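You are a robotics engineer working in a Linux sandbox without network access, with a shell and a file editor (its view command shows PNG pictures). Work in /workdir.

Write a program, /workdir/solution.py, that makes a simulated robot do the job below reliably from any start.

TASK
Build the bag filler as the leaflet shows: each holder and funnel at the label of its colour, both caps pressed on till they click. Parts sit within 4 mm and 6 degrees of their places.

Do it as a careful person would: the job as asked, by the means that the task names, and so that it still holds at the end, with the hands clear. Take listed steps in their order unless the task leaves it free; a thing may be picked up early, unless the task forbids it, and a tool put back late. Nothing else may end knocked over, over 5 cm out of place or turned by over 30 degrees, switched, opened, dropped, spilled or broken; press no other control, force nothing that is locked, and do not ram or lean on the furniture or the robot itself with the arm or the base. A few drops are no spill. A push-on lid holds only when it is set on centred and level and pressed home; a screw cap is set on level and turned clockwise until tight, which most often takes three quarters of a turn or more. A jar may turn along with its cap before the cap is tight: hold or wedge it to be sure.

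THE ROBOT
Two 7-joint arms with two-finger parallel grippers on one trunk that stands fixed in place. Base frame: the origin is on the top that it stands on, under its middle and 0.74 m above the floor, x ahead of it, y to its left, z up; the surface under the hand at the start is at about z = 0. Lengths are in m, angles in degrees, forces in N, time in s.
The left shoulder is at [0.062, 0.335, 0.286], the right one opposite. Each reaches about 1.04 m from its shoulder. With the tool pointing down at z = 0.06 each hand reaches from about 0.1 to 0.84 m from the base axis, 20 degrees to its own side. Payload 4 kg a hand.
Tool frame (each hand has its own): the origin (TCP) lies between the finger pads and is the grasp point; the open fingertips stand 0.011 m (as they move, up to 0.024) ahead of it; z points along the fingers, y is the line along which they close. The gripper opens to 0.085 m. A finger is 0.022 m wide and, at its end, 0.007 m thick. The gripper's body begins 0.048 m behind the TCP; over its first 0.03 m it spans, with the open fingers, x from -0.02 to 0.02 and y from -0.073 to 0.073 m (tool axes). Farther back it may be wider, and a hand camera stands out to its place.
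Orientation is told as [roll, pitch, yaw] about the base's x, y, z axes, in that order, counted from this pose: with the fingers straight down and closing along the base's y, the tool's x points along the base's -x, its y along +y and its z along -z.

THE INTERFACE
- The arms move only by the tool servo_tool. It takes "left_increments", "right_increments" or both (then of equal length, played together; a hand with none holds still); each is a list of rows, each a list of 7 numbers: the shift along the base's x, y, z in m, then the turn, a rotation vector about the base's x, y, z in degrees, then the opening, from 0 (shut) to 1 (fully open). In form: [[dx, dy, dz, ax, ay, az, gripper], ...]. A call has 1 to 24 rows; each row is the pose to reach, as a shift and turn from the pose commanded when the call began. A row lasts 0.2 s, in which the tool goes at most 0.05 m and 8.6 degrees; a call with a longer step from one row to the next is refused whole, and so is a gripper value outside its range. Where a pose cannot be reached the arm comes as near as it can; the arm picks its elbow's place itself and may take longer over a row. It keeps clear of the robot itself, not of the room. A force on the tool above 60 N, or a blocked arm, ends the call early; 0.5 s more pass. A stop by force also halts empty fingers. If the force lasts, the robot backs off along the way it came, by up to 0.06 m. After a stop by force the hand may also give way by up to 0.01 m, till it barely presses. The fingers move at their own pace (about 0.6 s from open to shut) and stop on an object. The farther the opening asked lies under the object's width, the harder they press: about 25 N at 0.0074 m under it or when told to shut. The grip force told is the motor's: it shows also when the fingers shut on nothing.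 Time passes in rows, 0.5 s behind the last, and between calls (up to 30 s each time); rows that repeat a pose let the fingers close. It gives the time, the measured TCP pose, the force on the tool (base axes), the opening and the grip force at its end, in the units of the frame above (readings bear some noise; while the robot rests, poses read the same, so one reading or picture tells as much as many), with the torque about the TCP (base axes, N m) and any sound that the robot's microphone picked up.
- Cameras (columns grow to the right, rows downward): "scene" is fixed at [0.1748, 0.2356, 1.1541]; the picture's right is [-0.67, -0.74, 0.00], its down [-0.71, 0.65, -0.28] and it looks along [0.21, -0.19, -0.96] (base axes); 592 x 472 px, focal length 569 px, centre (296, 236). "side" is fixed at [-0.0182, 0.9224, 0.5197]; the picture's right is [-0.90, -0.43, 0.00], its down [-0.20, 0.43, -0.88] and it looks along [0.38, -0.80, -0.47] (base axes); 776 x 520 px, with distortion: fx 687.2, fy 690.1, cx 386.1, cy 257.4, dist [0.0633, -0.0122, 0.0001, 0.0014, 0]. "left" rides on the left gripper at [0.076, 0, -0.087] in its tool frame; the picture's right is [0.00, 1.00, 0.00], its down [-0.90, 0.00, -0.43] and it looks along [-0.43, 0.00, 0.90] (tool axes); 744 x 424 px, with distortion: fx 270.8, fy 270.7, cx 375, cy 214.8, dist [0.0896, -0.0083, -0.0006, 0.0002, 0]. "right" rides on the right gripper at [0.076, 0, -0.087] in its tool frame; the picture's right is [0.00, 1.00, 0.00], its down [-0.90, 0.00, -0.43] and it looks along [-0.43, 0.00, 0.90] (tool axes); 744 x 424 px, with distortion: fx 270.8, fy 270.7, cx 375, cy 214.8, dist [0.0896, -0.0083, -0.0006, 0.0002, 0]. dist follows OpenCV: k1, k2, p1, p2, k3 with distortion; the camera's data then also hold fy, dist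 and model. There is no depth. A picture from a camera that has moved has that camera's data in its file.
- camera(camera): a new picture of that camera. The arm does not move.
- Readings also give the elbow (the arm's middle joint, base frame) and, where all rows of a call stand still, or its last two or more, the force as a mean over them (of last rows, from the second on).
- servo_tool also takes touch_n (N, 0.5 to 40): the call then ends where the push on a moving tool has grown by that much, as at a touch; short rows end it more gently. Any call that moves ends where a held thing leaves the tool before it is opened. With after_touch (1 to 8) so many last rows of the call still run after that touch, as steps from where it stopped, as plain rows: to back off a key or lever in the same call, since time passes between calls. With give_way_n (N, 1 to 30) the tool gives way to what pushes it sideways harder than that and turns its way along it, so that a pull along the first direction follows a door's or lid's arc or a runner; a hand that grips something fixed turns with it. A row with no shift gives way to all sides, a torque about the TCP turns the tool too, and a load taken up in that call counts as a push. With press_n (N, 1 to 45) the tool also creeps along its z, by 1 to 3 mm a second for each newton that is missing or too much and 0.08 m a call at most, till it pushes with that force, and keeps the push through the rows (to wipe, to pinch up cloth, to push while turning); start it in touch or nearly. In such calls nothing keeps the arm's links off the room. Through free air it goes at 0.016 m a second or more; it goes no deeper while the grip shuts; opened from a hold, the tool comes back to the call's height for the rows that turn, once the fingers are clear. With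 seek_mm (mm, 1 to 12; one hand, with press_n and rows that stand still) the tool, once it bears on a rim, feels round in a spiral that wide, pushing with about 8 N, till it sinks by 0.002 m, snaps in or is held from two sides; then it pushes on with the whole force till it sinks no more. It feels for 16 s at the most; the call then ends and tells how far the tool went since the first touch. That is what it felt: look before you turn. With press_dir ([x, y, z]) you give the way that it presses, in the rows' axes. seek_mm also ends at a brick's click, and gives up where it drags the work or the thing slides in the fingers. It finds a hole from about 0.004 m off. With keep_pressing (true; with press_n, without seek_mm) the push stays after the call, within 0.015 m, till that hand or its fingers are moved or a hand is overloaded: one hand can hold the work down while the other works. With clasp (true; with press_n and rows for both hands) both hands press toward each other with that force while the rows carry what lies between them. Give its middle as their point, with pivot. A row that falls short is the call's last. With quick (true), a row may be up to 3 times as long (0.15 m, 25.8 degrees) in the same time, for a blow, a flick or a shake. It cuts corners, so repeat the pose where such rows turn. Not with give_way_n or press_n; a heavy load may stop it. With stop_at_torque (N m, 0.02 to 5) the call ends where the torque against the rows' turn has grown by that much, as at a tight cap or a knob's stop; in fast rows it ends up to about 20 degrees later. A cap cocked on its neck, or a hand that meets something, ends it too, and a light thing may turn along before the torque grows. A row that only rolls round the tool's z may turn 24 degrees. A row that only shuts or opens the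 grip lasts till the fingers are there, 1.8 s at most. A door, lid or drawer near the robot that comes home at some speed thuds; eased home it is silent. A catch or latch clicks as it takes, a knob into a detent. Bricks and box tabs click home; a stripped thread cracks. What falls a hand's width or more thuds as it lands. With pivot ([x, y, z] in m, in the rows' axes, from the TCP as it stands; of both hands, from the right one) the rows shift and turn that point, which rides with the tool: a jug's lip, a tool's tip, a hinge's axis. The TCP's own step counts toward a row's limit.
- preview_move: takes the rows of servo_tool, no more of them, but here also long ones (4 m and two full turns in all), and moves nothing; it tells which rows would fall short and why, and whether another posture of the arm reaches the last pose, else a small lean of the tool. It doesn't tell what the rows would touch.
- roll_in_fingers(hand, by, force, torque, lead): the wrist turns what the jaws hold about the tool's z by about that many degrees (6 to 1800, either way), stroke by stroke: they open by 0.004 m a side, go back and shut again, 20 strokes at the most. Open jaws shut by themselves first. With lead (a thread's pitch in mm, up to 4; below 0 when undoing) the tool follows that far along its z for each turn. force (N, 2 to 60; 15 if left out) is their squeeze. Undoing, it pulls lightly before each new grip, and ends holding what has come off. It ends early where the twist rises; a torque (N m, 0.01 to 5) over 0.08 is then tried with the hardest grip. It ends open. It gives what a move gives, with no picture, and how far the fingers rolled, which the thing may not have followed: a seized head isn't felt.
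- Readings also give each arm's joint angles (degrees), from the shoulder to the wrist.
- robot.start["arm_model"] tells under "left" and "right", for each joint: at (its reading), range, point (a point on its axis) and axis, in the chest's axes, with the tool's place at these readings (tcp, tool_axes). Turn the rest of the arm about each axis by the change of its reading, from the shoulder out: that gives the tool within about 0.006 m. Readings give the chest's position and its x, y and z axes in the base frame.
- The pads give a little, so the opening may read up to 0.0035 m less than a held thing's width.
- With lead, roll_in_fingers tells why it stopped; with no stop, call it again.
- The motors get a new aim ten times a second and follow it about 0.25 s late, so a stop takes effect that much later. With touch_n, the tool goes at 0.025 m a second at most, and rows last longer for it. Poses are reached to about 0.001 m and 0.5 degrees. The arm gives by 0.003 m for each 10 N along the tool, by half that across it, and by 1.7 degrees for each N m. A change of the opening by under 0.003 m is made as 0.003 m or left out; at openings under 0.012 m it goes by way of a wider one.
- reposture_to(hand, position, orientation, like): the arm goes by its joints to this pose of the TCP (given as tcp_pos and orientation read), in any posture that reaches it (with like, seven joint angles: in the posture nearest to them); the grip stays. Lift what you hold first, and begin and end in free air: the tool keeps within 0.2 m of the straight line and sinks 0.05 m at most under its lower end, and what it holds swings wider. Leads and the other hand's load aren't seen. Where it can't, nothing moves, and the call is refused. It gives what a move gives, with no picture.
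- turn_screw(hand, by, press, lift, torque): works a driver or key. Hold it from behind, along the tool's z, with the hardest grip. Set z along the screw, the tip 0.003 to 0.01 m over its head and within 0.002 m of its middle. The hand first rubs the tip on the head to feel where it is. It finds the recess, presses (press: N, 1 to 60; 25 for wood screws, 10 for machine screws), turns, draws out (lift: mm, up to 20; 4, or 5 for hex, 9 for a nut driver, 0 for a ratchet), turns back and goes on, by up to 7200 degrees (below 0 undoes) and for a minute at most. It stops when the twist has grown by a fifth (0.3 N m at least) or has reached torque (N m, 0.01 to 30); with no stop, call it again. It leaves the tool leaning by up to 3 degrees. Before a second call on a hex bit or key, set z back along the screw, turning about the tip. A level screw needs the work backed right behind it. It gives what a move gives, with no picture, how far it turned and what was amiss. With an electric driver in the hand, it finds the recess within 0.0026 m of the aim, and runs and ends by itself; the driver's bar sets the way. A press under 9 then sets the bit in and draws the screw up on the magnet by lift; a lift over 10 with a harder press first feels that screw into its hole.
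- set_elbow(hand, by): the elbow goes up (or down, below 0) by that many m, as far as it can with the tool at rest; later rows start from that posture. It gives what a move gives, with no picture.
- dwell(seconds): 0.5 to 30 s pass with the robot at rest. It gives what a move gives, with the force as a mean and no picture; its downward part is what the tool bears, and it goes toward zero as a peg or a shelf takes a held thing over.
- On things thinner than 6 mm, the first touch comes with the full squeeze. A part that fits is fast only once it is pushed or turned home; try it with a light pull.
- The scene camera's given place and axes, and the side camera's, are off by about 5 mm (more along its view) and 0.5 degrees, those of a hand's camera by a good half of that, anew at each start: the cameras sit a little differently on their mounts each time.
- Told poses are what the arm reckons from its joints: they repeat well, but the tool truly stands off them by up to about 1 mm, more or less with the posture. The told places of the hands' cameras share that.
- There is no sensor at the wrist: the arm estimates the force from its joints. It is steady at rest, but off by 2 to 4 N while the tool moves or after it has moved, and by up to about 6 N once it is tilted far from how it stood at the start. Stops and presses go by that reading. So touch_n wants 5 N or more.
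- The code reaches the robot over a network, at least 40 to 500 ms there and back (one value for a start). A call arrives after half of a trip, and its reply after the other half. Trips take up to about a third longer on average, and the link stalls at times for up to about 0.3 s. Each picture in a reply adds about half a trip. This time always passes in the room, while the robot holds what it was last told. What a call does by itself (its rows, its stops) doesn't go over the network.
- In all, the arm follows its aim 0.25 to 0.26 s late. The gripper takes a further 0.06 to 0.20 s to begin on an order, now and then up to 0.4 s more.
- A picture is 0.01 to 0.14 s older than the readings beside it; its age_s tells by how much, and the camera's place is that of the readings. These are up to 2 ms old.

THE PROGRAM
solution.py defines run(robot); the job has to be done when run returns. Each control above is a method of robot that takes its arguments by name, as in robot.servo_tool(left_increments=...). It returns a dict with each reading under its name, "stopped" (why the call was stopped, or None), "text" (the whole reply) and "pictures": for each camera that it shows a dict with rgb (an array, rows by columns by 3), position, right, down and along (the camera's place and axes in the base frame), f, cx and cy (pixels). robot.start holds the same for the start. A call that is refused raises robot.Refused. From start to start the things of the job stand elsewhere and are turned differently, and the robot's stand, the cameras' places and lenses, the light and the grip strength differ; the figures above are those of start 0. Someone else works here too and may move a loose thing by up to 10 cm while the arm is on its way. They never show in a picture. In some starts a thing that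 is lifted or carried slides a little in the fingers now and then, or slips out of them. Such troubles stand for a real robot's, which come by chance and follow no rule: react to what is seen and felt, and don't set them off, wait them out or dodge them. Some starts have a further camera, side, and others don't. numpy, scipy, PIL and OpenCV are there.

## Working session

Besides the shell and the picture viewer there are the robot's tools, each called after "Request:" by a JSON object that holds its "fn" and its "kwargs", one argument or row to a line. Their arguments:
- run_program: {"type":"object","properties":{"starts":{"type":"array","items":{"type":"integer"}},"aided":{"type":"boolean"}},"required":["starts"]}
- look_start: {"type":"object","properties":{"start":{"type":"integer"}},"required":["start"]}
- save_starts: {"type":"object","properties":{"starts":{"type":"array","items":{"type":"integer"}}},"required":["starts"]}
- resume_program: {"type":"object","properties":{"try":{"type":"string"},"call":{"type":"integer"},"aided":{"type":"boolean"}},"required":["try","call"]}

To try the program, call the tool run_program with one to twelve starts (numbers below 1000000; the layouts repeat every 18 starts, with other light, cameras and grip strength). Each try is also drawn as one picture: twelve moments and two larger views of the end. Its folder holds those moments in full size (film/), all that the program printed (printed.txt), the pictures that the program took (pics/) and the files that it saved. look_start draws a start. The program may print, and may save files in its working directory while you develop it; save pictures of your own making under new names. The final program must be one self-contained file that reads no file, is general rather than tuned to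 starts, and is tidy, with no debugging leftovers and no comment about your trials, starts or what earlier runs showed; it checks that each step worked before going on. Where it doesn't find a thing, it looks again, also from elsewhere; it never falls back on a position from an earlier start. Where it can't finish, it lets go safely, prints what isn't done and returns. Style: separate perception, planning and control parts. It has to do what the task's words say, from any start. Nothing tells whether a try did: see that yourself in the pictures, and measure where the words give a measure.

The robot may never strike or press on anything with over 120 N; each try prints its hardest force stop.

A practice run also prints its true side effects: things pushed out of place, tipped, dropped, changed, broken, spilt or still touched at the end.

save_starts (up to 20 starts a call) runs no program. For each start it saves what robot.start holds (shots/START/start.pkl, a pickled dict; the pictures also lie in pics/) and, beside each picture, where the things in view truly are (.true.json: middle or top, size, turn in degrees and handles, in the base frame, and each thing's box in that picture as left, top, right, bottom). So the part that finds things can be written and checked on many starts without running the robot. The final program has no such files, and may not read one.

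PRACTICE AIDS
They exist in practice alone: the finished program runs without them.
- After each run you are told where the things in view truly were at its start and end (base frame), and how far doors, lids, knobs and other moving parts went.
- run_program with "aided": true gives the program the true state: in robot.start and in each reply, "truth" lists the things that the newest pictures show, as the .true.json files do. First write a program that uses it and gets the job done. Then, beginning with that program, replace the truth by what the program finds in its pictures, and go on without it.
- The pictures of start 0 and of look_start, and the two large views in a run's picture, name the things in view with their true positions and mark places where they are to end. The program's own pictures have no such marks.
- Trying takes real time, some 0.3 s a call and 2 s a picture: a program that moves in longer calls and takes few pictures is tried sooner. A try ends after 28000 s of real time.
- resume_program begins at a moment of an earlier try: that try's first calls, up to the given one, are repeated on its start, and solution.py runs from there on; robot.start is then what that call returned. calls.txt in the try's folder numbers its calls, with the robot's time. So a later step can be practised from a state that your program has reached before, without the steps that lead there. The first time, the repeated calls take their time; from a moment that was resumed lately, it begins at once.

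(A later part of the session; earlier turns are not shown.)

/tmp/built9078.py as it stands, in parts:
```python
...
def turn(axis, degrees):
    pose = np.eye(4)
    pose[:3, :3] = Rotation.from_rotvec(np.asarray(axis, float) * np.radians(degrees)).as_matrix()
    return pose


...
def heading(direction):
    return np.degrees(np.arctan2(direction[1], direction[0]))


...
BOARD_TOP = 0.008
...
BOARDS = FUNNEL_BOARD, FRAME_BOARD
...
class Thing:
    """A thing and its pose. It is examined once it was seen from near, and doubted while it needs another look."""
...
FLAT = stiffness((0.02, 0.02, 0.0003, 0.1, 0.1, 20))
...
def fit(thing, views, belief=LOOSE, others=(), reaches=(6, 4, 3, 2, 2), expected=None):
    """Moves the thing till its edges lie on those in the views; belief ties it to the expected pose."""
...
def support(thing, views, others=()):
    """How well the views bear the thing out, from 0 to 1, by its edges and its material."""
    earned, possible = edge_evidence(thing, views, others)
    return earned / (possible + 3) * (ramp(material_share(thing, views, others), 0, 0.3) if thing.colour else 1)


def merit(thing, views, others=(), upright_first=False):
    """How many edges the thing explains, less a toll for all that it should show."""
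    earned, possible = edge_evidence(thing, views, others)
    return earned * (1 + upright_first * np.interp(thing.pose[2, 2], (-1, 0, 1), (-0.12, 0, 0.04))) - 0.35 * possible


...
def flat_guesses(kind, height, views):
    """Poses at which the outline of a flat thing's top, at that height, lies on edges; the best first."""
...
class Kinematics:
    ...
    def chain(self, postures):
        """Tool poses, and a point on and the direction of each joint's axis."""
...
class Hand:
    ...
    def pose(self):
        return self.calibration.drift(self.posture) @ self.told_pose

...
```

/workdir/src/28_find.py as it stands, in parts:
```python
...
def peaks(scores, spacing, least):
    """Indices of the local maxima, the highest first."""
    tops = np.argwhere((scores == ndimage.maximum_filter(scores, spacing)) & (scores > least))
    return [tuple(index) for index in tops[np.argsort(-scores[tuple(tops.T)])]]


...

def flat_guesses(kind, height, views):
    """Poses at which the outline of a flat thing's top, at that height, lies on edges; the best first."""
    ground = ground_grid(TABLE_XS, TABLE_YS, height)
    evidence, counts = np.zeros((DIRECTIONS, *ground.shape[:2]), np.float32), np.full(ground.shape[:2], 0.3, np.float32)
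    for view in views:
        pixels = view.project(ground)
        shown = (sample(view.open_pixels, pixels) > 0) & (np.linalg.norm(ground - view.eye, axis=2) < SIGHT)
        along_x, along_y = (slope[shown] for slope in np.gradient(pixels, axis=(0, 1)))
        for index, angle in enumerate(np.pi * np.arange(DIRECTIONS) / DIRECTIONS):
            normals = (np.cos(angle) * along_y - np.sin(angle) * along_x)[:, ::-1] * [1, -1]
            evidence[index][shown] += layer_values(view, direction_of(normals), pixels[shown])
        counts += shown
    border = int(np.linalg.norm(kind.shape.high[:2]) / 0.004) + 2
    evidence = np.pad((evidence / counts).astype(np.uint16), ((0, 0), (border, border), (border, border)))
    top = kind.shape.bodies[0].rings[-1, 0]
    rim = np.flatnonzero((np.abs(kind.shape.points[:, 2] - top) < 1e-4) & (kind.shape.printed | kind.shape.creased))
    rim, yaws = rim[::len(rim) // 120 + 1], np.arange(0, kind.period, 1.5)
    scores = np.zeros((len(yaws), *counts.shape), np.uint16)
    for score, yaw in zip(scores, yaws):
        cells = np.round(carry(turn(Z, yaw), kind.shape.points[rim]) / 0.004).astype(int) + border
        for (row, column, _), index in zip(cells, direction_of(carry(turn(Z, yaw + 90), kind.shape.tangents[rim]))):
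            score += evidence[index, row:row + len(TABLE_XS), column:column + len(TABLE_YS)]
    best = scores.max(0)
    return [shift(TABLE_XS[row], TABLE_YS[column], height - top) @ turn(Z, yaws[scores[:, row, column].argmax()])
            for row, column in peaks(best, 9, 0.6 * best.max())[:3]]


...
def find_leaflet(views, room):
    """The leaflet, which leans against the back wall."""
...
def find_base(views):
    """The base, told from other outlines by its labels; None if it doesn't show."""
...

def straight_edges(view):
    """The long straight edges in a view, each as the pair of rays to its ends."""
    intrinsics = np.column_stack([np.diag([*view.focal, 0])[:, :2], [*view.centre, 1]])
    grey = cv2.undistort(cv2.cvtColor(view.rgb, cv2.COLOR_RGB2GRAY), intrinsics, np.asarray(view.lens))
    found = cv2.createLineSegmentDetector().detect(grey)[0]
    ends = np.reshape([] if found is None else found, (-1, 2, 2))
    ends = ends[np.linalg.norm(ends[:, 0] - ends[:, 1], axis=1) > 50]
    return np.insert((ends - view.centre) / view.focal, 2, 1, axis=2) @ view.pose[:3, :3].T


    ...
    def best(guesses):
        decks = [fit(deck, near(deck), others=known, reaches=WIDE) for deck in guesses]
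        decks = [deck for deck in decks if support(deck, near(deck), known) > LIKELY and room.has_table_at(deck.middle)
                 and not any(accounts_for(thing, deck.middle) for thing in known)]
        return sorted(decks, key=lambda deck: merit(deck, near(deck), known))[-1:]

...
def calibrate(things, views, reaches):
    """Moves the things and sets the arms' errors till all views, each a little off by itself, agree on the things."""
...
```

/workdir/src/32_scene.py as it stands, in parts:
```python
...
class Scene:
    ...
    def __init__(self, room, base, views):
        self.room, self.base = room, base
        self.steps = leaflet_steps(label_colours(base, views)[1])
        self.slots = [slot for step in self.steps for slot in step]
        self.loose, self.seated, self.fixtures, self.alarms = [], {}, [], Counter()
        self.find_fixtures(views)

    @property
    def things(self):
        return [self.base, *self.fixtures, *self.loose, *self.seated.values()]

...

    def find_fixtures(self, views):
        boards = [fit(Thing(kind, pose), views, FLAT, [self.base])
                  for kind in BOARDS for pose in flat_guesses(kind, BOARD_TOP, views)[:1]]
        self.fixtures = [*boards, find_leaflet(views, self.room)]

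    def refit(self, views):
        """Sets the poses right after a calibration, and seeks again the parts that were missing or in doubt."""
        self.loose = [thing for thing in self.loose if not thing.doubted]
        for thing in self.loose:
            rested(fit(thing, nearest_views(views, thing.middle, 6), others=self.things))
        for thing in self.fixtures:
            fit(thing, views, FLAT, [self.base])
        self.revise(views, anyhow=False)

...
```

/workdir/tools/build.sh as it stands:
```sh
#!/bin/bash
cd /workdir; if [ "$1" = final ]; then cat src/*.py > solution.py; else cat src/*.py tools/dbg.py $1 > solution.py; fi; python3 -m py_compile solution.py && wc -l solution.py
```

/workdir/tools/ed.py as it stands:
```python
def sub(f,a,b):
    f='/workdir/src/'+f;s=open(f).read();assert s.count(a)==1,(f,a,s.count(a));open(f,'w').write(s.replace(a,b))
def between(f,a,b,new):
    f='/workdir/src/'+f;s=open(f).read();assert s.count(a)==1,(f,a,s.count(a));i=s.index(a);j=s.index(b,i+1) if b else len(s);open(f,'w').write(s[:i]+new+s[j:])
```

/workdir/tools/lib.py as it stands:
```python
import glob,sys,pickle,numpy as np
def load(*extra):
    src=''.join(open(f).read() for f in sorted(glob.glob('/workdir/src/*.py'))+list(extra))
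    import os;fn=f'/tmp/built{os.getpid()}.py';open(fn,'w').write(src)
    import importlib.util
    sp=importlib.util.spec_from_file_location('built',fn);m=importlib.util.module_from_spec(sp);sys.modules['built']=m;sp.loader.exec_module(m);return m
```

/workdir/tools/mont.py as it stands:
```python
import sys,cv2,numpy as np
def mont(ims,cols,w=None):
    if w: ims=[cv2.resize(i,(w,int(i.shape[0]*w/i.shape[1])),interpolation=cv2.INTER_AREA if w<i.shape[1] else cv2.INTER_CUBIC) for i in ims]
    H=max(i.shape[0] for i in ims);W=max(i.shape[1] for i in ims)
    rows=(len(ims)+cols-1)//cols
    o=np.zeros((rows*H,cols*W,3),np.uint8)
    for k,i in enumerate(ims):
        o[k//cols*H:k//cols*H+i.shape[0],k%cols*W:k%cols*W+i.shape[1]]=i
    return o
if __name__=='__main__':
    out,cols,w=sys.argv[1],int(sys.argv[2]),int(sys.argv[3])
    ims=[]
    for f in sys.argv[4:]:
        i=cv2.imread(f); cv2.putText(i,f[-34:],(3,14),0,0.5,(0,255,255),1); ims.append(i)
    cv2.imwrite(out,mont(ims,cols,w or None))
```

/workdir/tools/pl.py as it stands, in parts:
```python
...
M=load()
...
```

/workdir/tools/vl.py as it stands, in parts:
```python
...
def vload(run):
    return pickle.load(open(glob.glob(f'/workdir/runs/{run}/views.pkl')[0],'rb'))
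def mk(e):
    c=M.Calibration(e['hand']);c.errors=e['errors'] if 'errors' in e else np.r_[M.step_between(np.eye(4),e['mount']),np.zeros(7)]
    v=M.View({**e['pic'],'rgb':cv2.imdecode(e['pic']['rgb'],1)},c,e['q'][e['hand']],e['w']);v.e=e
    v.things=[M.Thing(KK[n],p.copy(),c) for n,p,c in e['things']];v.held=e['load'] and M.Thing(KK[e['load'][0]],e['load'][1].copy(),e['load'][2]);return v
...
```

```bash
cd /workdir && cat src/24_fit.py tools/vl.py; grep -n "REVISE\|IDENT\|upright" runs/022_start26/log.txt | cut -c1-260 | head -30
```

```text
# ======================================================================================================
# Perception: fitting shapes to the edges in pictures
# ======================================================================================================

PIXEL_SLIPS = np.array([slip for slip in itertools.product(np.arange(-1.5, 2, 0.5), repeat=2) if np.hypot(*slip) < 1.6])


@dataclass(eq=False)
class Thing:
    """A thing and its pose. It is examined once it was seen from near, and doubted while it needs another look."""
    kind: Kind
    pose: np.ndarray
    colour: str = ""
    examined: bool = False
    doubted: bool = False

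    @property
    def shape(self):
        return self.kind.shape

    @property
    def middle(self):
        return carry(self.pose, self.shape.middle)

    def at(self, pose):
        return Thing(self.kind, pose, self.colour)

    def turned(self, about):
        """The thing turned about its middle, by a rotation vector in degrees."""
        centring = shift(*self.shape.middle)
        return self.at(nudged(self.pose @ centring, np.r_[0, 0, 0, np.radians(about)]) @ inverse(centring))

    def flipped(self):
        return [self.turned(degrees * self.pose[:3, 1]) for degrees in self.kind.flips]

    def hides(self, eye, points):
        inward = inverse(self.pose)
        return self.shape.hides(carry(inward, eye), carry(inward, points))


class Sighting:
    """The edges of one thing that one picture should show."""

    def __init__(self, view, thing, others=(), gap=3.0):
        self.view, self.thing = view, thing
        shape = thing.shape
        chosen, rim = shape.edges_from(carry(inverse(thing.pose), view.eye))
        self.points, self.tangents, self.rim = shape.points[chosen], shape.tangents[chosen], rim
        pixels, normals = self.in_picture()
        cells = np.column_stack([pixels // gap, np.abs(normals[:, 0]) > 0.7, rim]) @ [4, 4096, 2, 1]
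        keep = np.unique(cells, return_index=True)[1]
        keep = keep[view.framed(pixels[keep])]
        places = carry(thing.pose, self.points[keep])
        shown = view.past_gripper(places)
        for blocker in (thing, *others):
            shown[shown] = ~blocker.hides(view.eye, places[shown])
        self._keep(keep[shown])

    def _keep(self, which):
        self.points, self.tangents, self.rim = self.points[which], self.tangents[which], self.rim[which]

    def __len__(self):
        return len(self.points)

    def in_picture(self):
        """Where the edge points show, and the directions across the edges there."""
        pixels, ahead = self.view.project(carry(self.thing.pose, [self.points, self.points + 0.0002 * self.tangents]))
        return pixels, unit(ahead - pixels)[:, ::-1] * [1, -1]

    def crossings(self, reach):
        """Along a line across each edge: where the picture has edges (pixels), their clearness and their contrast."""
        pixels, normals = self.in_picture()
        offsets = np.arange(-reach - 2, reach + 2.1, 0.5)
        lines = pixels[:, None] + offsets[:, None] * normals[:, None]
        beside = normals[:, None, ::-1] * [1, -1]
        colours = sample(self.view.rgb, np.stack([lines - 1.2 * beside, lines, lines + 1.2 * beside])).mean(0)
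        slopes = np.linalg.norm(colours[:, 3:] - colours[:, :-3], axis=2)
        before, here, after = slopes[:, :-2], slopes[:, 1:-1], slopes[:, 2:]
        offsets = offsets[1:-4] + 0.75 + 0.25 * (after - before) / np.maximum(2 * here - before - after, 1e-6)
        contrast = np.where((here > before) & (here >= after), here / (colours.mean(2)[:, 2:-3] + 30), 0)
        return np.clip(offsets, -reach - 1, reach + 1), contrast ** 2 / (contrast ** 2 + 0.07 ** 2), contrast

    def match(self, reach):
        """How far across each edge the picture's own edge lies, in pixels, and how clear it is, from 0 to 1."""
        offsets, clearness, contrast = self.crossings(reach)
        best = np.arange(len(self)), (clearness * contrast ** 0.3 / (1 + 2 * (offsets / reach) ** 2)).argmax(1)
        return offsets[best], clearness[best]

    def equations(self, reach):
        """Misses in pixels, their weights, and how a shift of each edge point in the room would change them."""
        misses, clearness = self.match(reach)
        places, normals = carry(self.thing.pose, self.points), self.in_picture()[1]
        moved = self.view.project(places + 0.0001 * np.vstack([np.zeros(3), np.eye(3)])[:, None])
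        slopes = ((moved[1:] - moved[0]) * normals).sum(2).T / 0.0001
        weights = clearness * np.where(self.rim, 1, 0.4) / (1 + (misses / (0.3 * reach)) ** 2) ** 2
        return misses, weights, slopes, places

    def agreement(self):
        """For each edge point, how well the picture bears it out, from 0 to 1. As a whole it may be a little off."""
        offsets, clearness, _ = self.crossings(2.5)
        spread = max(0.65, 0.00035 * self.view.focal[0] / np.linalg.norm(self.thing.middle - self.view.eye))
        best = np.arange(len(self))[:, None], np.argsort(-clearness, axis=1)[:, :2]
        misses = offsets[best] - (PIXEL_SLIPS @ self.in_picture()[1].T)[..., None]
        fits = (clearness[best] * np.exp(-0.5 * (misses / spread) ** 2)).max(2)
        return fits[np.argmax(fits.sum(1))]


def stiffness(spreads, axes=np.eye(3)):
    """How firmly a pose is believed, from its spreads along (m) and about (degrees) the axes."""
    both = np.kron(np.eye(2), axes)
    return both @ np.diag(np.r_[spreads[:3], np.radians(spreads[3:])] ** -2.0) @ both.T


LOOSE = stiffness((0.02, 0.02, 0.004, 8, 8, 20))
FLAT = stiffness((0.02, 0.02, 0.0003, 0.1, 0.1, 20))
ROUGHLY_FLAT = stiffness((0.02, 0.02, 0.004, 0.5, 0.5, 3))
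ARM_BELIEF = block_diag(stiffness((0.003, 0.003, 0.005, 0.3, 0.3, 0.3)), np.radians(0.1) ** -2 * np.eye(7))
VIEW_BELIEF = stiffness((0.0003, 0.0003, 0.0003, 0.06, 0.06, 0.06))
WIDE = (9, 7, 5, 4, 3, 2, 2)


def moments(slopes, places, pivot):
    """From the effects of shifting points, the effects of shifting them all and of turning them about a pivot."""
    return np.hstack([slopes, np.cross(places - pivot, slopes)])


def fit(thing, views, belief=LOOSE, others=(), reaches=(6, 4, 3, 2, 2), expected=None):
    """Moves the thing till its edges lie on those in the views; belief ties it to the expected pose."""
    expected = thing.pose if expected is None else expected
    for reach in reaches:
        offset = step_between(nudged(expected, np.zeros(6)), thing.pose)
        offset[:3] = thing.middle - carry(expected, thing.shape.middle)
        matrix, vector = belief.copy(), -belief @ offset
        if not thing.kind.period:
            matrix[3:, 3:] += 1e7 * np.outer(thing.pose[:3, 2], thing.pose[:3, 2])
        for sighting in sightings(thing, views, others):
            misses, weights, slopes, places = sighting.equations(reach)
            rows = moments(slopes, places, thing.middle)
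            weighted = rows.T * weights * min(1, 60 / len(sighting)) ** 0.5
            matrix, vector = matrix + weighted @ rows, vector + weighted @ misses
        centring = shift(*thing.shape.middle)
        thing.pose = nudged(thing.pose @ centring, np.linalg.solve(matrix, vector)) @ inverse(centring)
    return thing


def sightings(thing, views, others=()):
    others = [other for other in others if other is not thing and other.kind not in BOARDS]
    return [sighting for sighting in (Sighting(view, thing, others) for view in views) if len(sighting) >= 8]
from pl import *
KK={k.name:k for k in vars(M).values() if isinstance(k,M.Kind)}
def vload(run):
    return pickle.load(open(glob.glob(f'/workdir/runs/{run}/views.pkl')[0],'rb'))
def mk(e):
    c=M.Calibration(e['hand']);c.errors=e['errors'] if 'errors' in e else np.r_[M.step_between(np.eye(4),e['mount']),np.zeros(7)]
    v=M.View({**e['pic'],'rgb':cv2.imdecode(e['pic']['rgb'],1)},c,e['q'][e['hand']],e['w']);v.e=e
    v.things=[M.Thing(KK[n],p.copy(),c) for n,p,c in e['things']];v.held=e['load'] and M.Thing(KK[e['load'][0]],e['load'][1].copy(),e['load'][2]);return v
def show(ims,cols,w=None,name='a'):
    import os
    if os.path.exists(f'/workdir/view/{name}.png'): os.remove(f'/workdir/view/{name}.png')
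    cv2.imwrite(f'/workdir/view/{name}.png',mont([i for i in ims if i is not None],cols,w))
def scene_of(E,i=-1):
    V=[mk(e) for e in E[:18]];room=M.read_room(V);T=mk(E[i]).things
    s=M.Scene.__new__(M.Scene);s.room=room;s.base=T[0];s.steps=M.leaflet_steps(M.label_colours(s.base,V)[1]);s.slots=[x for st in s.steps for x in st]
    s.fixtures=T[1:4];s.loose=[];s.seated={};s.alarms=M.Counter()
    for t in T[4:]:
        sl=[x for x in s.slots if s.is_in(t,x) and x not in s.seated]
        if sl: s.seated[sl[0]]=t
        else: s.loose.append(t)
    return s
54:REVISE 18 views cpu 42 gone [] new [('upright', [0.508, 0.439, 0.07], 0.58, 'err[1.1, -0.3, -8.0] tilt 0.0/0 dyaw -0.4', np.True_), ('upright', [0.512, 0.515, 0.07], 0.42, 'err[1.4, 0.9, -8.0] tilt 0.0/0 dyaw -3.0', np.True_)] missing []
75:REVISE 24 views cpu 13 gone [] new [('upright', [0.51, 0.438, 0.07], 0.52, 'err[3.5, -0.7, -8.0] tilt 0.0/0 dyaw -0.3', np.True_), ('upright', [0.511, 0.515, 0.07], 0.5, 'err[0.1, 0.7, -8.0] tilt 0.0/0 dyaw -2.3', np.True_)] missing []
92:IDENT upright True 4 views [0.507 0.439 0.075] sup 0.63 err[0.0, -0.3, -3.1] tilt 0.0/0 dyaw -0.2 cpu 88
102:IDENT upright True 4 views [0.511 0.514 0.075] sup 0.67 err[0.4, -0.1, -3.3] tilt 0.0/0 dyaw -0.5 cpu 2
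103:REVISE 32 views cpu 1 gone [] new [] missing []
130:IDENT holder True 4 views [ 0.239 -0.372  0.034] sup 0.74 err[-0.4, 0.7, 0.0] tilt 0.0/0 dyaw 0.2 cpu 4
131:REVISE 4 views cpu 0 gone [] new [] missing []
260:REVISE 4 views cpu 1 gone [] new [] missing []
264:PLAN call 214 brown upright [0.507 0.439 0.075] -> second upright left grip 0 tilts 0/0 cpu 0 MB 367 real 635
269:      followed upright 0.75 moved [0.2, 0.3, -0.0] 0.2 err[0.3, -0.1, -3.2] tilt 0.1/0 dyaw -0.1
273:      followed upright 0.74 moved [-0.0, 0.2, -0.1] 0.2 err[0.3, 0.1, -3.3] tilt 0.3/0 dyaw -0.1
282:      inhand upright 0.65 moved [0.4, 0.3, 0.3] 0.1 err[-0.4, -0.0, -3.1] tilt 0.2/0 dyaw -0.1
286:      inhand upright 0.68 moved [0.4, 0.3, 0.3] 0.0 err[-0.8, -0.1, -3.4] tilt 0.2/0 dyaw -0.1
294:      followed upright 0.74 moved [0.3, -0.4, -0.2] 0.2 err[-0.3, 0.0, -2.2] tilt 0.3/0 dyaw -0.1
295:PLAN call 236 brown upright [0.511 0.514 0.075] -> first upright left grip 0 tilts 0/0 cpu 0 MB 367 real 663
301:      followed upright 0.78 moved [-0.1, 0.1, 0.0] 0.3 err[0.3, 0.0, -3.3] tilt 0.1/0 dyaw -0.3
305:      followed upright 0.75 moved [0.4, -0.2, -0.1] 0.1 err[0.7, -0.2, -3.4] tilt 0.2/0 dyaw -0.3
315:      inhand upright 0.63 moved [0.8, 0.8, 0.6] 0.1 err[0.4, 0.2, -1.6] tilt 0.2/0 dyaw -0.0
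319:      inhand upright 0.66 moved [0.5, 0.1, 0.2] 0.1 err[-0.8, -0.4, -2.2] tilt 0.2/0 dyaw -0.4
327:      followed upright 0.75 moved [0.4, -0.1, -0.0] 0.4 err[-0.0, -0.2, -1.9] tilt 0.3/0 dyaw -0.5
345:REVISE 4 views cpu 1 gone [] new [] missing []
346:REVIEW upright 0.8/0 sup 0.66 err[-1.6, 0.7, -1.7] tilt 0.0/0 dyaw -0.4
347:REVIEW upright 0.9/0 sup 0.75 err[0.1, -0.1, -0.9] tilt 0.3/0 dyaw -0.3
409:REVISE 4 views cpu 1 gone [] new [] missing []
522:REVISE 4 views cpu 1 gone [] new [] missing []
559:IDENT funnel True 4 views [ 0.331 -0.212  0.05 ] sup 0.67 err[-0.8, 0.1, -0.2] tilt 0.0/0 cpu 1
560:REVISE 4 views cpu 0 gone [] new [] missing []
676:REVISE 4 views cpu 1 gone [] new [] missing []
785:REVISE 4 views cpu 2 gone [] new [] missing []
```

```bash
cd /workdir/tools && export OMP_NUM_THREADS=1 && cat pl.py | head -30; cat > t_b.py <<'E'
from vl import *
import sys
for run in sys.argv[1:]:
    E=vload(run);v=mk(E[26])
    tr={t['name']:t for e in E for t in (e['truth'] or []) if 'board' in t['name'] or 'leaflet' in t['name']}
    out=[]
    for t in v.things[1:4]:
        c=[x for n,x in tr.items() if t.kind.name in n]
        out.append(f"{t.kind.name} {np.round((t.middle-c[0]['centre'])*1000).tolist() if c else '?'} yaw {M.heading(t.pose[:,0]):.0f}/{c[0]['yaw'] if c else '?'}")
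    print(run,' | '.join(out))
E
python3 t_b.py 022_start24 022_start26 022_start27 022_start28 022_start29 022_start32 021_start21 021_start22 021_start23 021_start25 021_start31 020_start34 020_start30 020_start18 020_start19 020_start20
```

```text
"""perception test helpers"""
import sys;sys.path.insert(0,'/workdir/tools')
from lib import *
import cv2,time,glob
from mont import mont
M=load()
KN={'filler base':'BASE','funnel deck':'DECK','locking cap':'CAP','upright':'UPRIGHT','stopper':'STOPPER','funnel board':'FUNNEL_BOARD','filler frame board':'FRAME_BOARD','filler leaflet':'LEAFLET'}
def kind_of(t): return getattr(M,KN.get(t['name']) or t['name'].split()[-1].upper())
def views_of(path):
    L=pickle.load(open(path,'rb'));mounts={h:np.eye(4) for h in M.HANDS};V=[]
    for e in L:
        if e['hand'] not in mounts: continue
        v=M.View(e['pic'],mounts[e['hand']],e['w'][e['hand']]);v.tag=e['tag'];v.hand=e['hand'];v.truth=e['truth'];V.append(v)
    return V,mounts
def all_truth(V):
    a={}
    for v in V:
        for t in v.truth or []: a[t['name'],tuple(t['centre'])]=t
    return list(a.values())
def tthing(t):
    k=kind_of(t);c=t['name'].split()[0]
    return M.Thing(k,M.shift(*t['centre'][:2],t['foot_top_z'][0])@M.turn(M.Z,t['yaw'])@k.shape.resting(k.tips[0]),c if c in M.COLOURS else '')
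def draw(v,things,scale=4,pad=12,others=(),gamma=0.7,full=False):
    S=[M.Sighting(v,t,[o for o in list(things)+list(others) if o is not t]) for t in things];S=[s for s in S if len(s)]
    if not S and not full: return None
    if full: lo=np.zeros(2,int);hi=np.array([744,424])
    else: px=np.vstack([s.in_picture()[0] for s in S]);lo=np.maximum(px.min(0)-pad,0).astype(int);hi=(px.max(0)+pad).astype(int)
    im=v.rgb[lo[1]:hi[1],lo[0]:hi[0],::-1]
    if scale>20: scale=min(8,scale/max(im.shape[:2]))
    im=cv2.resize(im,None,fx=scale,fy=scale,interpolation=cv2.INTER_CUBIC);im=(255*(im/255)**gamma).astype('uint8')
022_start24 funnel board [-1.0, -1.0, 0.0] yaw -90/-90.0 | frame board [0.0, -0.0, -1.0] yaw -85/-85.0 | leaflet [2.0, -0.0, 1.0] yaw -90/-90.0
022_start26 funnel board [-1.0, -1.0, -0.0] yaw -87/-86.0 | frame board [-124.0, -719.0, -0.0] yaw 93/-93.0 | leaflet [1.0, -0.0, 1.0] yaw -90/-90.0
022_start27 funnel board [1.0, -1.0, -0.0] yaw -92/-92.0 | frame board [2.0, -0.0, -0.0] yaw -103/-103.0 | leaflet [3.0, -1.0, 2.0] yaw -89/-89.0
022_start28 funnel board [-0.0, -1.0, -0.0] yaw -90/-90.0 | frame board [1.0, 0.0, -0.0] yaw -91/-91.0 | leaflet [1.0, 2.0, 1.0] yaw -90/-90.0
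022_start29 funnel board [-2.0, -0.0, 0.0] yaw -90/-90.0 | frame board [1.0, 1.0, -0.0] yaw -82/-83.0 | leaflet [1.0, -0.0, 1.0] yaw -90/-90.0
022_start32 funnel board [1.0, -1.0, 0.0] yaw -90/-90.0 | frame board [2.0, 0.0, -0.0] yaw -84/-84.0 | leaflet [4.0, -16.0, -0.0] yaw -90/-89.0
021_start21 funnel board [1.0, -1.0, -0.0] yaw -87/-86.0 | frame board [-0.0, 1.0, -0.0] yaw -84/-85.0 | leaflet [2.0, 0.0, 0.0] yaw -90/-89.0
021_start22 funnel board [-2.0, 0.0, 0.0] yaw -90/-90.0 | frame board [-0.0, 1.0, -1.0] yaw -91/-91.0 | leaflet [1.0, -0.0, 2.0] yaw -90/-90.0
021_start23 funnel board [-2.0, -1.0, 1.0] yaw -90/-90.0 | frame board [0.0, -0.0, -1.0] yaw -88/-88.0 | leaflet [2.0, -1.0, 1.0] yaw -90/-90.0
021_start25 funnel board [0.0, -0.0, 0.0] yaw -90/-90.0 | frame board [3.0, 1.0, -0.0] yaw -91/-91.0 | leaflet [1.0, 0.0, 1.0] yaw -90/-90.0
021_start31 funnel board [2.0, -2.0, 0.0] yaw -89/-89.0 | frame board [-1.0, 1.0, -1.0] yaw -91/-91.0 | leaflet [2.0, -8.0, 1.0] yaw -90/-90.0
020_start34 funnel board [2.0, -0.0, -0.0] yaw -88/-88.0 | frame board [2.0, 2.0, -0.0] yaw -91/-91.0 | leaflet [2.0, 2.0, 1.0] yaw -90/-90.0
020_start30 funnel board [-2.0, -0.0, 0.0] yaw -90/-90.0 | frame board [0.0, 1.0, -1.0] yaw -89/-89.0 | leaflet [1.0, 2.0, 0.0] yaw -90/-90.0
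020_start18 funnel board [-1.0, -1.0, -0.0] yaw -90/-90.0 | frame board [0.0, 0.0, -1.0] yaw -87/-87.0 | leaflet [1.0, -1.0, 1.0] yaw -90/-90.0
020_start19 funnel board [-0.0, -1.0, -0.0] yaw -90/-90.0 | frame board [1.0, 1.0, -0.0] yaw -83/-84.0 | leaflet [2.0, 6.0, -0.0] yaw -90/-91.0
020_start20 funnel board [-0.0, -1.0, -1.0] yaw -90/-90.0 | frame board [0.0, 1.0, -0.0] yaw -90/-90.0 | leaflet [1.0, 0.0, 1.0] yaw -90/-90.0
```

```bash
cd /workdir/tools && export OMP_NUM_THREADS=1 && cat > t_b.py <<'E'
from vl import *
import sys
from multiprocessing import Pool
def one(run):
    E=vload(run);errs={e['hand']:e['errors'] for e in E[24:27]+E[26:60]}
    V=[mk({**e,'errors':errs[e['hand']]}) for e in E[:18]];base=mk(E[26]).things[0]
    tr={t['name']:t for e in E for t in (e['truth'] or []) if 'board' in t['name']}
    out=[run]
    for k in M.BOARDS:
        c=[x for n,x in tr.items() if k.name in n][0];t0=time.time()
        for p in M.flat_guesses(k,M.BOARD_TOP,V):
            for f in (0,180):
                t=M.fit(M.Thing(k,p@M.turn(M.Z,f)),V,M.FLAT,[base])
                out.append(f"  {k.name} {np.round((t.middle-c['centre'])*1000)[:2].tolist()} yaw {M.heading(t.pose[:,0]):.0f}/{c['yaw']} merit {M.merit(t,V,[base]):.0f} sup {M.support(t,V,[base]):.2f} {time.time()-t0:.1f}s")
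    return '\n'.join(out)
with Pool(3) as P: print('\n'.join(P.map(one,sys.argv[1:])))
E
nproc; python3 t_b.py 022_start26 022_start27 022_start32
```

```text
1
022_start26
  funnel board [-2.0, -1.0] yaw -87/-86.0 merit 348 sup 0.48 7.1s
  funnel board [-2.0, -1.0] yaw 93/-86.0 merit 199 sup 0.42 9.0s
  funnel board [-27.0, -2.0] yaw 93/-86.0 merit 128 sup 0.40 10.6s
  funnel board [-26.0, -2.0] yaw -87/-86.0 merit -86 sup 0.32 12.4s
  funnel board [82.0, 4.0] yaw 93/-86.0 merit -114 sup 0.31 13.6s
  funnel board [82.0, 4.0] yaw -87/-86.0 merit -256 sup 0.25 15.4s
  frame board [-124.0, -719.0] yaw 93/-93.0 merit 193 sup 0.42 2.6s
  frame board [-125.0, -719.0] yaw -87/-93.0 merit 131 sup 0.40 3.9s
  frame board [1.0, 1.0] yaw -93/-93.0 merit 212 sup 0.43 5.1s
  frame board [1.0, 1.0] yaw 87/-93.0 merit 48 sup 0.37 6.2s
  frame board [-80.0, -715.0] yaw 93/-93.0 merit -88 sup 0.32 7.5s
  frame board [-80.0, -715.0] yaw -87/-93.0 merit -49 sup 0.33 8.4s
022_start27
  funnel board [1.0, -0.0] yaw -92/-92.0 merit 498 sup 0.50 8.1s
  funnel board [1.0, -0.0] yaw 88/-92.0 merit 132 sup 0.39 10.4s
  funnel board [-39.0, 604.0] yaw -103/-92.0 merit 161 sup 0.41 12.3s
  funnel board [-39.0, 604.0] yaw 77/-92.0 merit 135 sup 0.40 14.3s
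  funnel board [-23.0, 0.0] yaw 88/-92.0 merit 91 sup 0.38 16.8s
  funnel board [-23.0, 0.0] yaw -92/-92.0 merit -102 sup 0.32 18.5s
  frame board [3.0, -0.0] yaw -103/-103.0 merit 338 sup 0.47 2.7s
  frame board [3.0, -0.0] yaw 77/-103.0 merit 208 sup 0.43 3.8s
  frame board [43.0, -604.0] yaw 88/-103.0 merit 296 sup 0.44 4.9s
  frame board [43.0, -604.0] yaw -92/-103.0 merit 273 sup 0.44 5.8s
  frame board [83.0, -605.0] yaw 87/-103.0 merit -262 sup 0.27 7.0s
  frame board [83.0, -605.0] yaw -93/-103.0 merit -165 sup 0.30 8.1s
022_start32
  funnel board [1.0, -1.0] yaw -90/-90.0 merit 295 sup 0.45 7.1s
  funnel board [1.0, -0.0] yaw 90/-90.0 merit 31 sup 0.36 9.3s
  funnel board [-19.0, 691.0] yaw -84/-90.0 merit 214 sup 0.42 11.4s
  funnel board [-19.0, 691.0] yaw 96/-90.0 merit 162 sup 0.40 13.7s
  funnel board [-27.0, -0.0] yaw 90/-90.0 merit 195 sup 0.41 15.5s
  funnel board [-27.0, -0.0] yaw -90/-90.0 merit -160 sup 0.30 17.5s
  frame board [3.0, 0.0] yaw -84/-84.0 merit 378 sup 0.48 3.0s
  frame board [3.0, 0.0] yaw 96/-84.0 merit 237 sup 0.43 4.4s
  frame board [23.0, -691.0] yaw -90/-84.0 merit 122 sup 0.39 5.6s
  frame board [23.0, -691.0] yaw 90/-84.0 merit 93 sup 0.38 6.8s
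  frame board [39.0, -268.0] yaw -84/-84.0 merit -293 sup 0.25 8.0s
  frame board [39.0, -268.0] yaw 96/-84.0 merit -362 sup 0.23 9.5s
```

```bash
cd /workdir && export OMP_NUM_THREADS=1 && python3 - <<'E'
import sys;sys.path.insert(0,'/workdir/tools')
from ed import *
sub('28_find.py','def flat_guesses(kind, height, views):','def flat_guesses(kind, height, views, count=3):')
sub('28_find.py','peaks(best, 9, 0.6 * best.max())[:3]]','peaks(best, 9, 0.6 * best.max())[:count]]')
sub('28_find.py','def straight_edges(view):','''def find_boards(views, base):
    """The boards on which the parts are laid out. Their outlines are alike, so they are chosen as a pair."""
    guesses = [[fit(Thing(kind, pose), views, FLAT, [base]) for pose in flat_guesses(kind, BOARD_TOP, views, 5)]
               for kind in BOARDS]
    merits = {board: merit(board, views, [base]) for board in itertools.chain(*guesses)}
    pairs = [(a, b) for a, b in itertools.product(*guesses) if np.linalg.norm(a.middle - b.middle) > 0.25]
    return max(pairs, key=lambda pair: merits[pair[0]] + merits[pair[1]], default=())


def straight_edges(view):''')
between('32_scene.py','    def find_fixtures(self, views):','    def refit(','')
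sub('32_scene.py','''        self.loose, self.seated, self.fixtures, self.alarms = [], {}, [], Counter()
        self.find_fixtures(views)
''','''        self.fixtures = [*find_boards(views, base), find_leaflet(views, room)]
        self.loose, self.seated, self.alarms = [], {}, Counter()
''')
E
grep -n -A12 "def find_at" src/32_scene.py | head -5; grep -n -B3 -A3 "def refit" src/32_scene.py; cat tools/ed.py
cat > tools/t_b.py <<'E'
from vl import *
import sys
for run in sys.argv[1:]:
    E=vload(run)
    V=[mk(e) for e in E[:18]];base=M.find_base(V);M.calibrate([base],V,(0.015,0.003))
    tr={t['name']:t for e in E for t in (e['truth'] or []) if 'board' in t['name']}
    out=[run];t0=time.time()
    for t in M.find_boards(V,base):
        c=[x for n,x in tr.items() if t.kind.name in n][0]
        out.append(f"  {t.kind.name} {np.round((t.middle-c['centre'])*1000)[:2].tolist()} yaw {M.heading(t.pose[:,0]):.0f}/{c['yaw']}")
    print(*out,f'{time.time()-t0:.0f}s',flush=True)
E
cd tools; python3 t_b.py 022_start24 022_start26 022_start27 022_start28 022_start29 022_start32 021_start21 021_start22 021_start23 021_start25 021_start31 020_start34
```

```text
240:    def find_at(self, slot, views):
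241-        """Looks for a missing part that has fallen into its slot, or nearly so."""
242-        goal = self.goal(slot)
243-        views = nearest_views(views, goal.middle, 6)
244-        if views and not any(accounts_for(thing, goal.middle) for thing in self.loose):
209-                del self.seated[slot]
210-                self.loose.append(replace(seen, doubted=True))
211-
212:    def refit(self, views):
213-        """Sets the poses right after a calibration, and seeks again the parts that were missing or in doubt."""
214-        self.loose = [thing for thing in self.loose if not thing.doubted]
215-        for thing in self.loose:
def sub(f,a,b):
    f='/workdir/src/'+f;s=open(f).read();assert s.count(a)==1,(f,a,s.count(a));open(f,'w').write(s.replace(a,b))
def between(f,a,b,new):
    f='/workdir/src/'+f;s=open(f).read();assert s.count(a)==1,(f,a,s.count(a));i=s.index(a);j=s.index(b,i+1) if b else len(s);open(f,'w').write(s[:i]+new+s[j:])
022_start24   funnel board [1.0, -1.0] yaw -90/-90.0   frame board [0.0, 0.0] yaw -84/-85.0 9s
022_start26   funnel board [-2.0, -2.0] yaw -87/-86.0   frame board [0.0, -2.0] yaw -93/-93.0 8s
022_start27   funnel board [1.0, -0.0] yaw -92/-92.0   frame board [3.0, -0.0] yaw -104/-103.0 12s
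022_start28   funnel board [0.0, 0.0] yaw -90/-90.0   frame board [1.0, -0.0] yaw -91/-91.0 9s
022_start29   funnel board [-2.0, -0.0] yaw -90/-90.0   frame board [2.0, -0.0] yaw -82/-83.0 8s
022_start32   funnel board [-3.0, -1.0] yaw -90/-90.0   frame board [3.0, -1.0] yaw -84/-84.0 8s
021_start21   funnel board [1.0, -0.0] yaw -87/-86.0   frame board [-0.0, 0.0] yaw -84/-85.0 10s
021_start22   funnel board [2.0, -2.0] yaw -90/-90.0   frame board [1.0, -3.0] yaw -91/-91.0 7s
021_start23   funnel board [2.0, -1.0] yaw -90/-90.0   frame board [5.0, -1.0] yaw -88/-88.0 6s
021_start25   funnel board [1.0, 1.0] yaw -90/-90.0   frame board [3.0, 2.0] yaw -90/-91.0 8s
021_start31   funnel board [2.0, -2.0] yaw -90/-89.0   frame board [3.0, -1.0] yaw -91/-91.0 10s
020_start34   funnel board [2.0, 0.0] yaw -88/-88.0   frame board [2.0, -0.0] yaw -90/-91.0 9s
```

```bash
cd /workdir && export OMP_NUM_THREADS=1 && rm -rf /tmp/src_022 && cp -r src /tmp/src_022 && (echo "DECK_P=0.5;SALT=1"; cat tools/drop.py) > /tmp/x.py; tools/build.sh /tmp/x.py
```

```text
2802 solution.py
```

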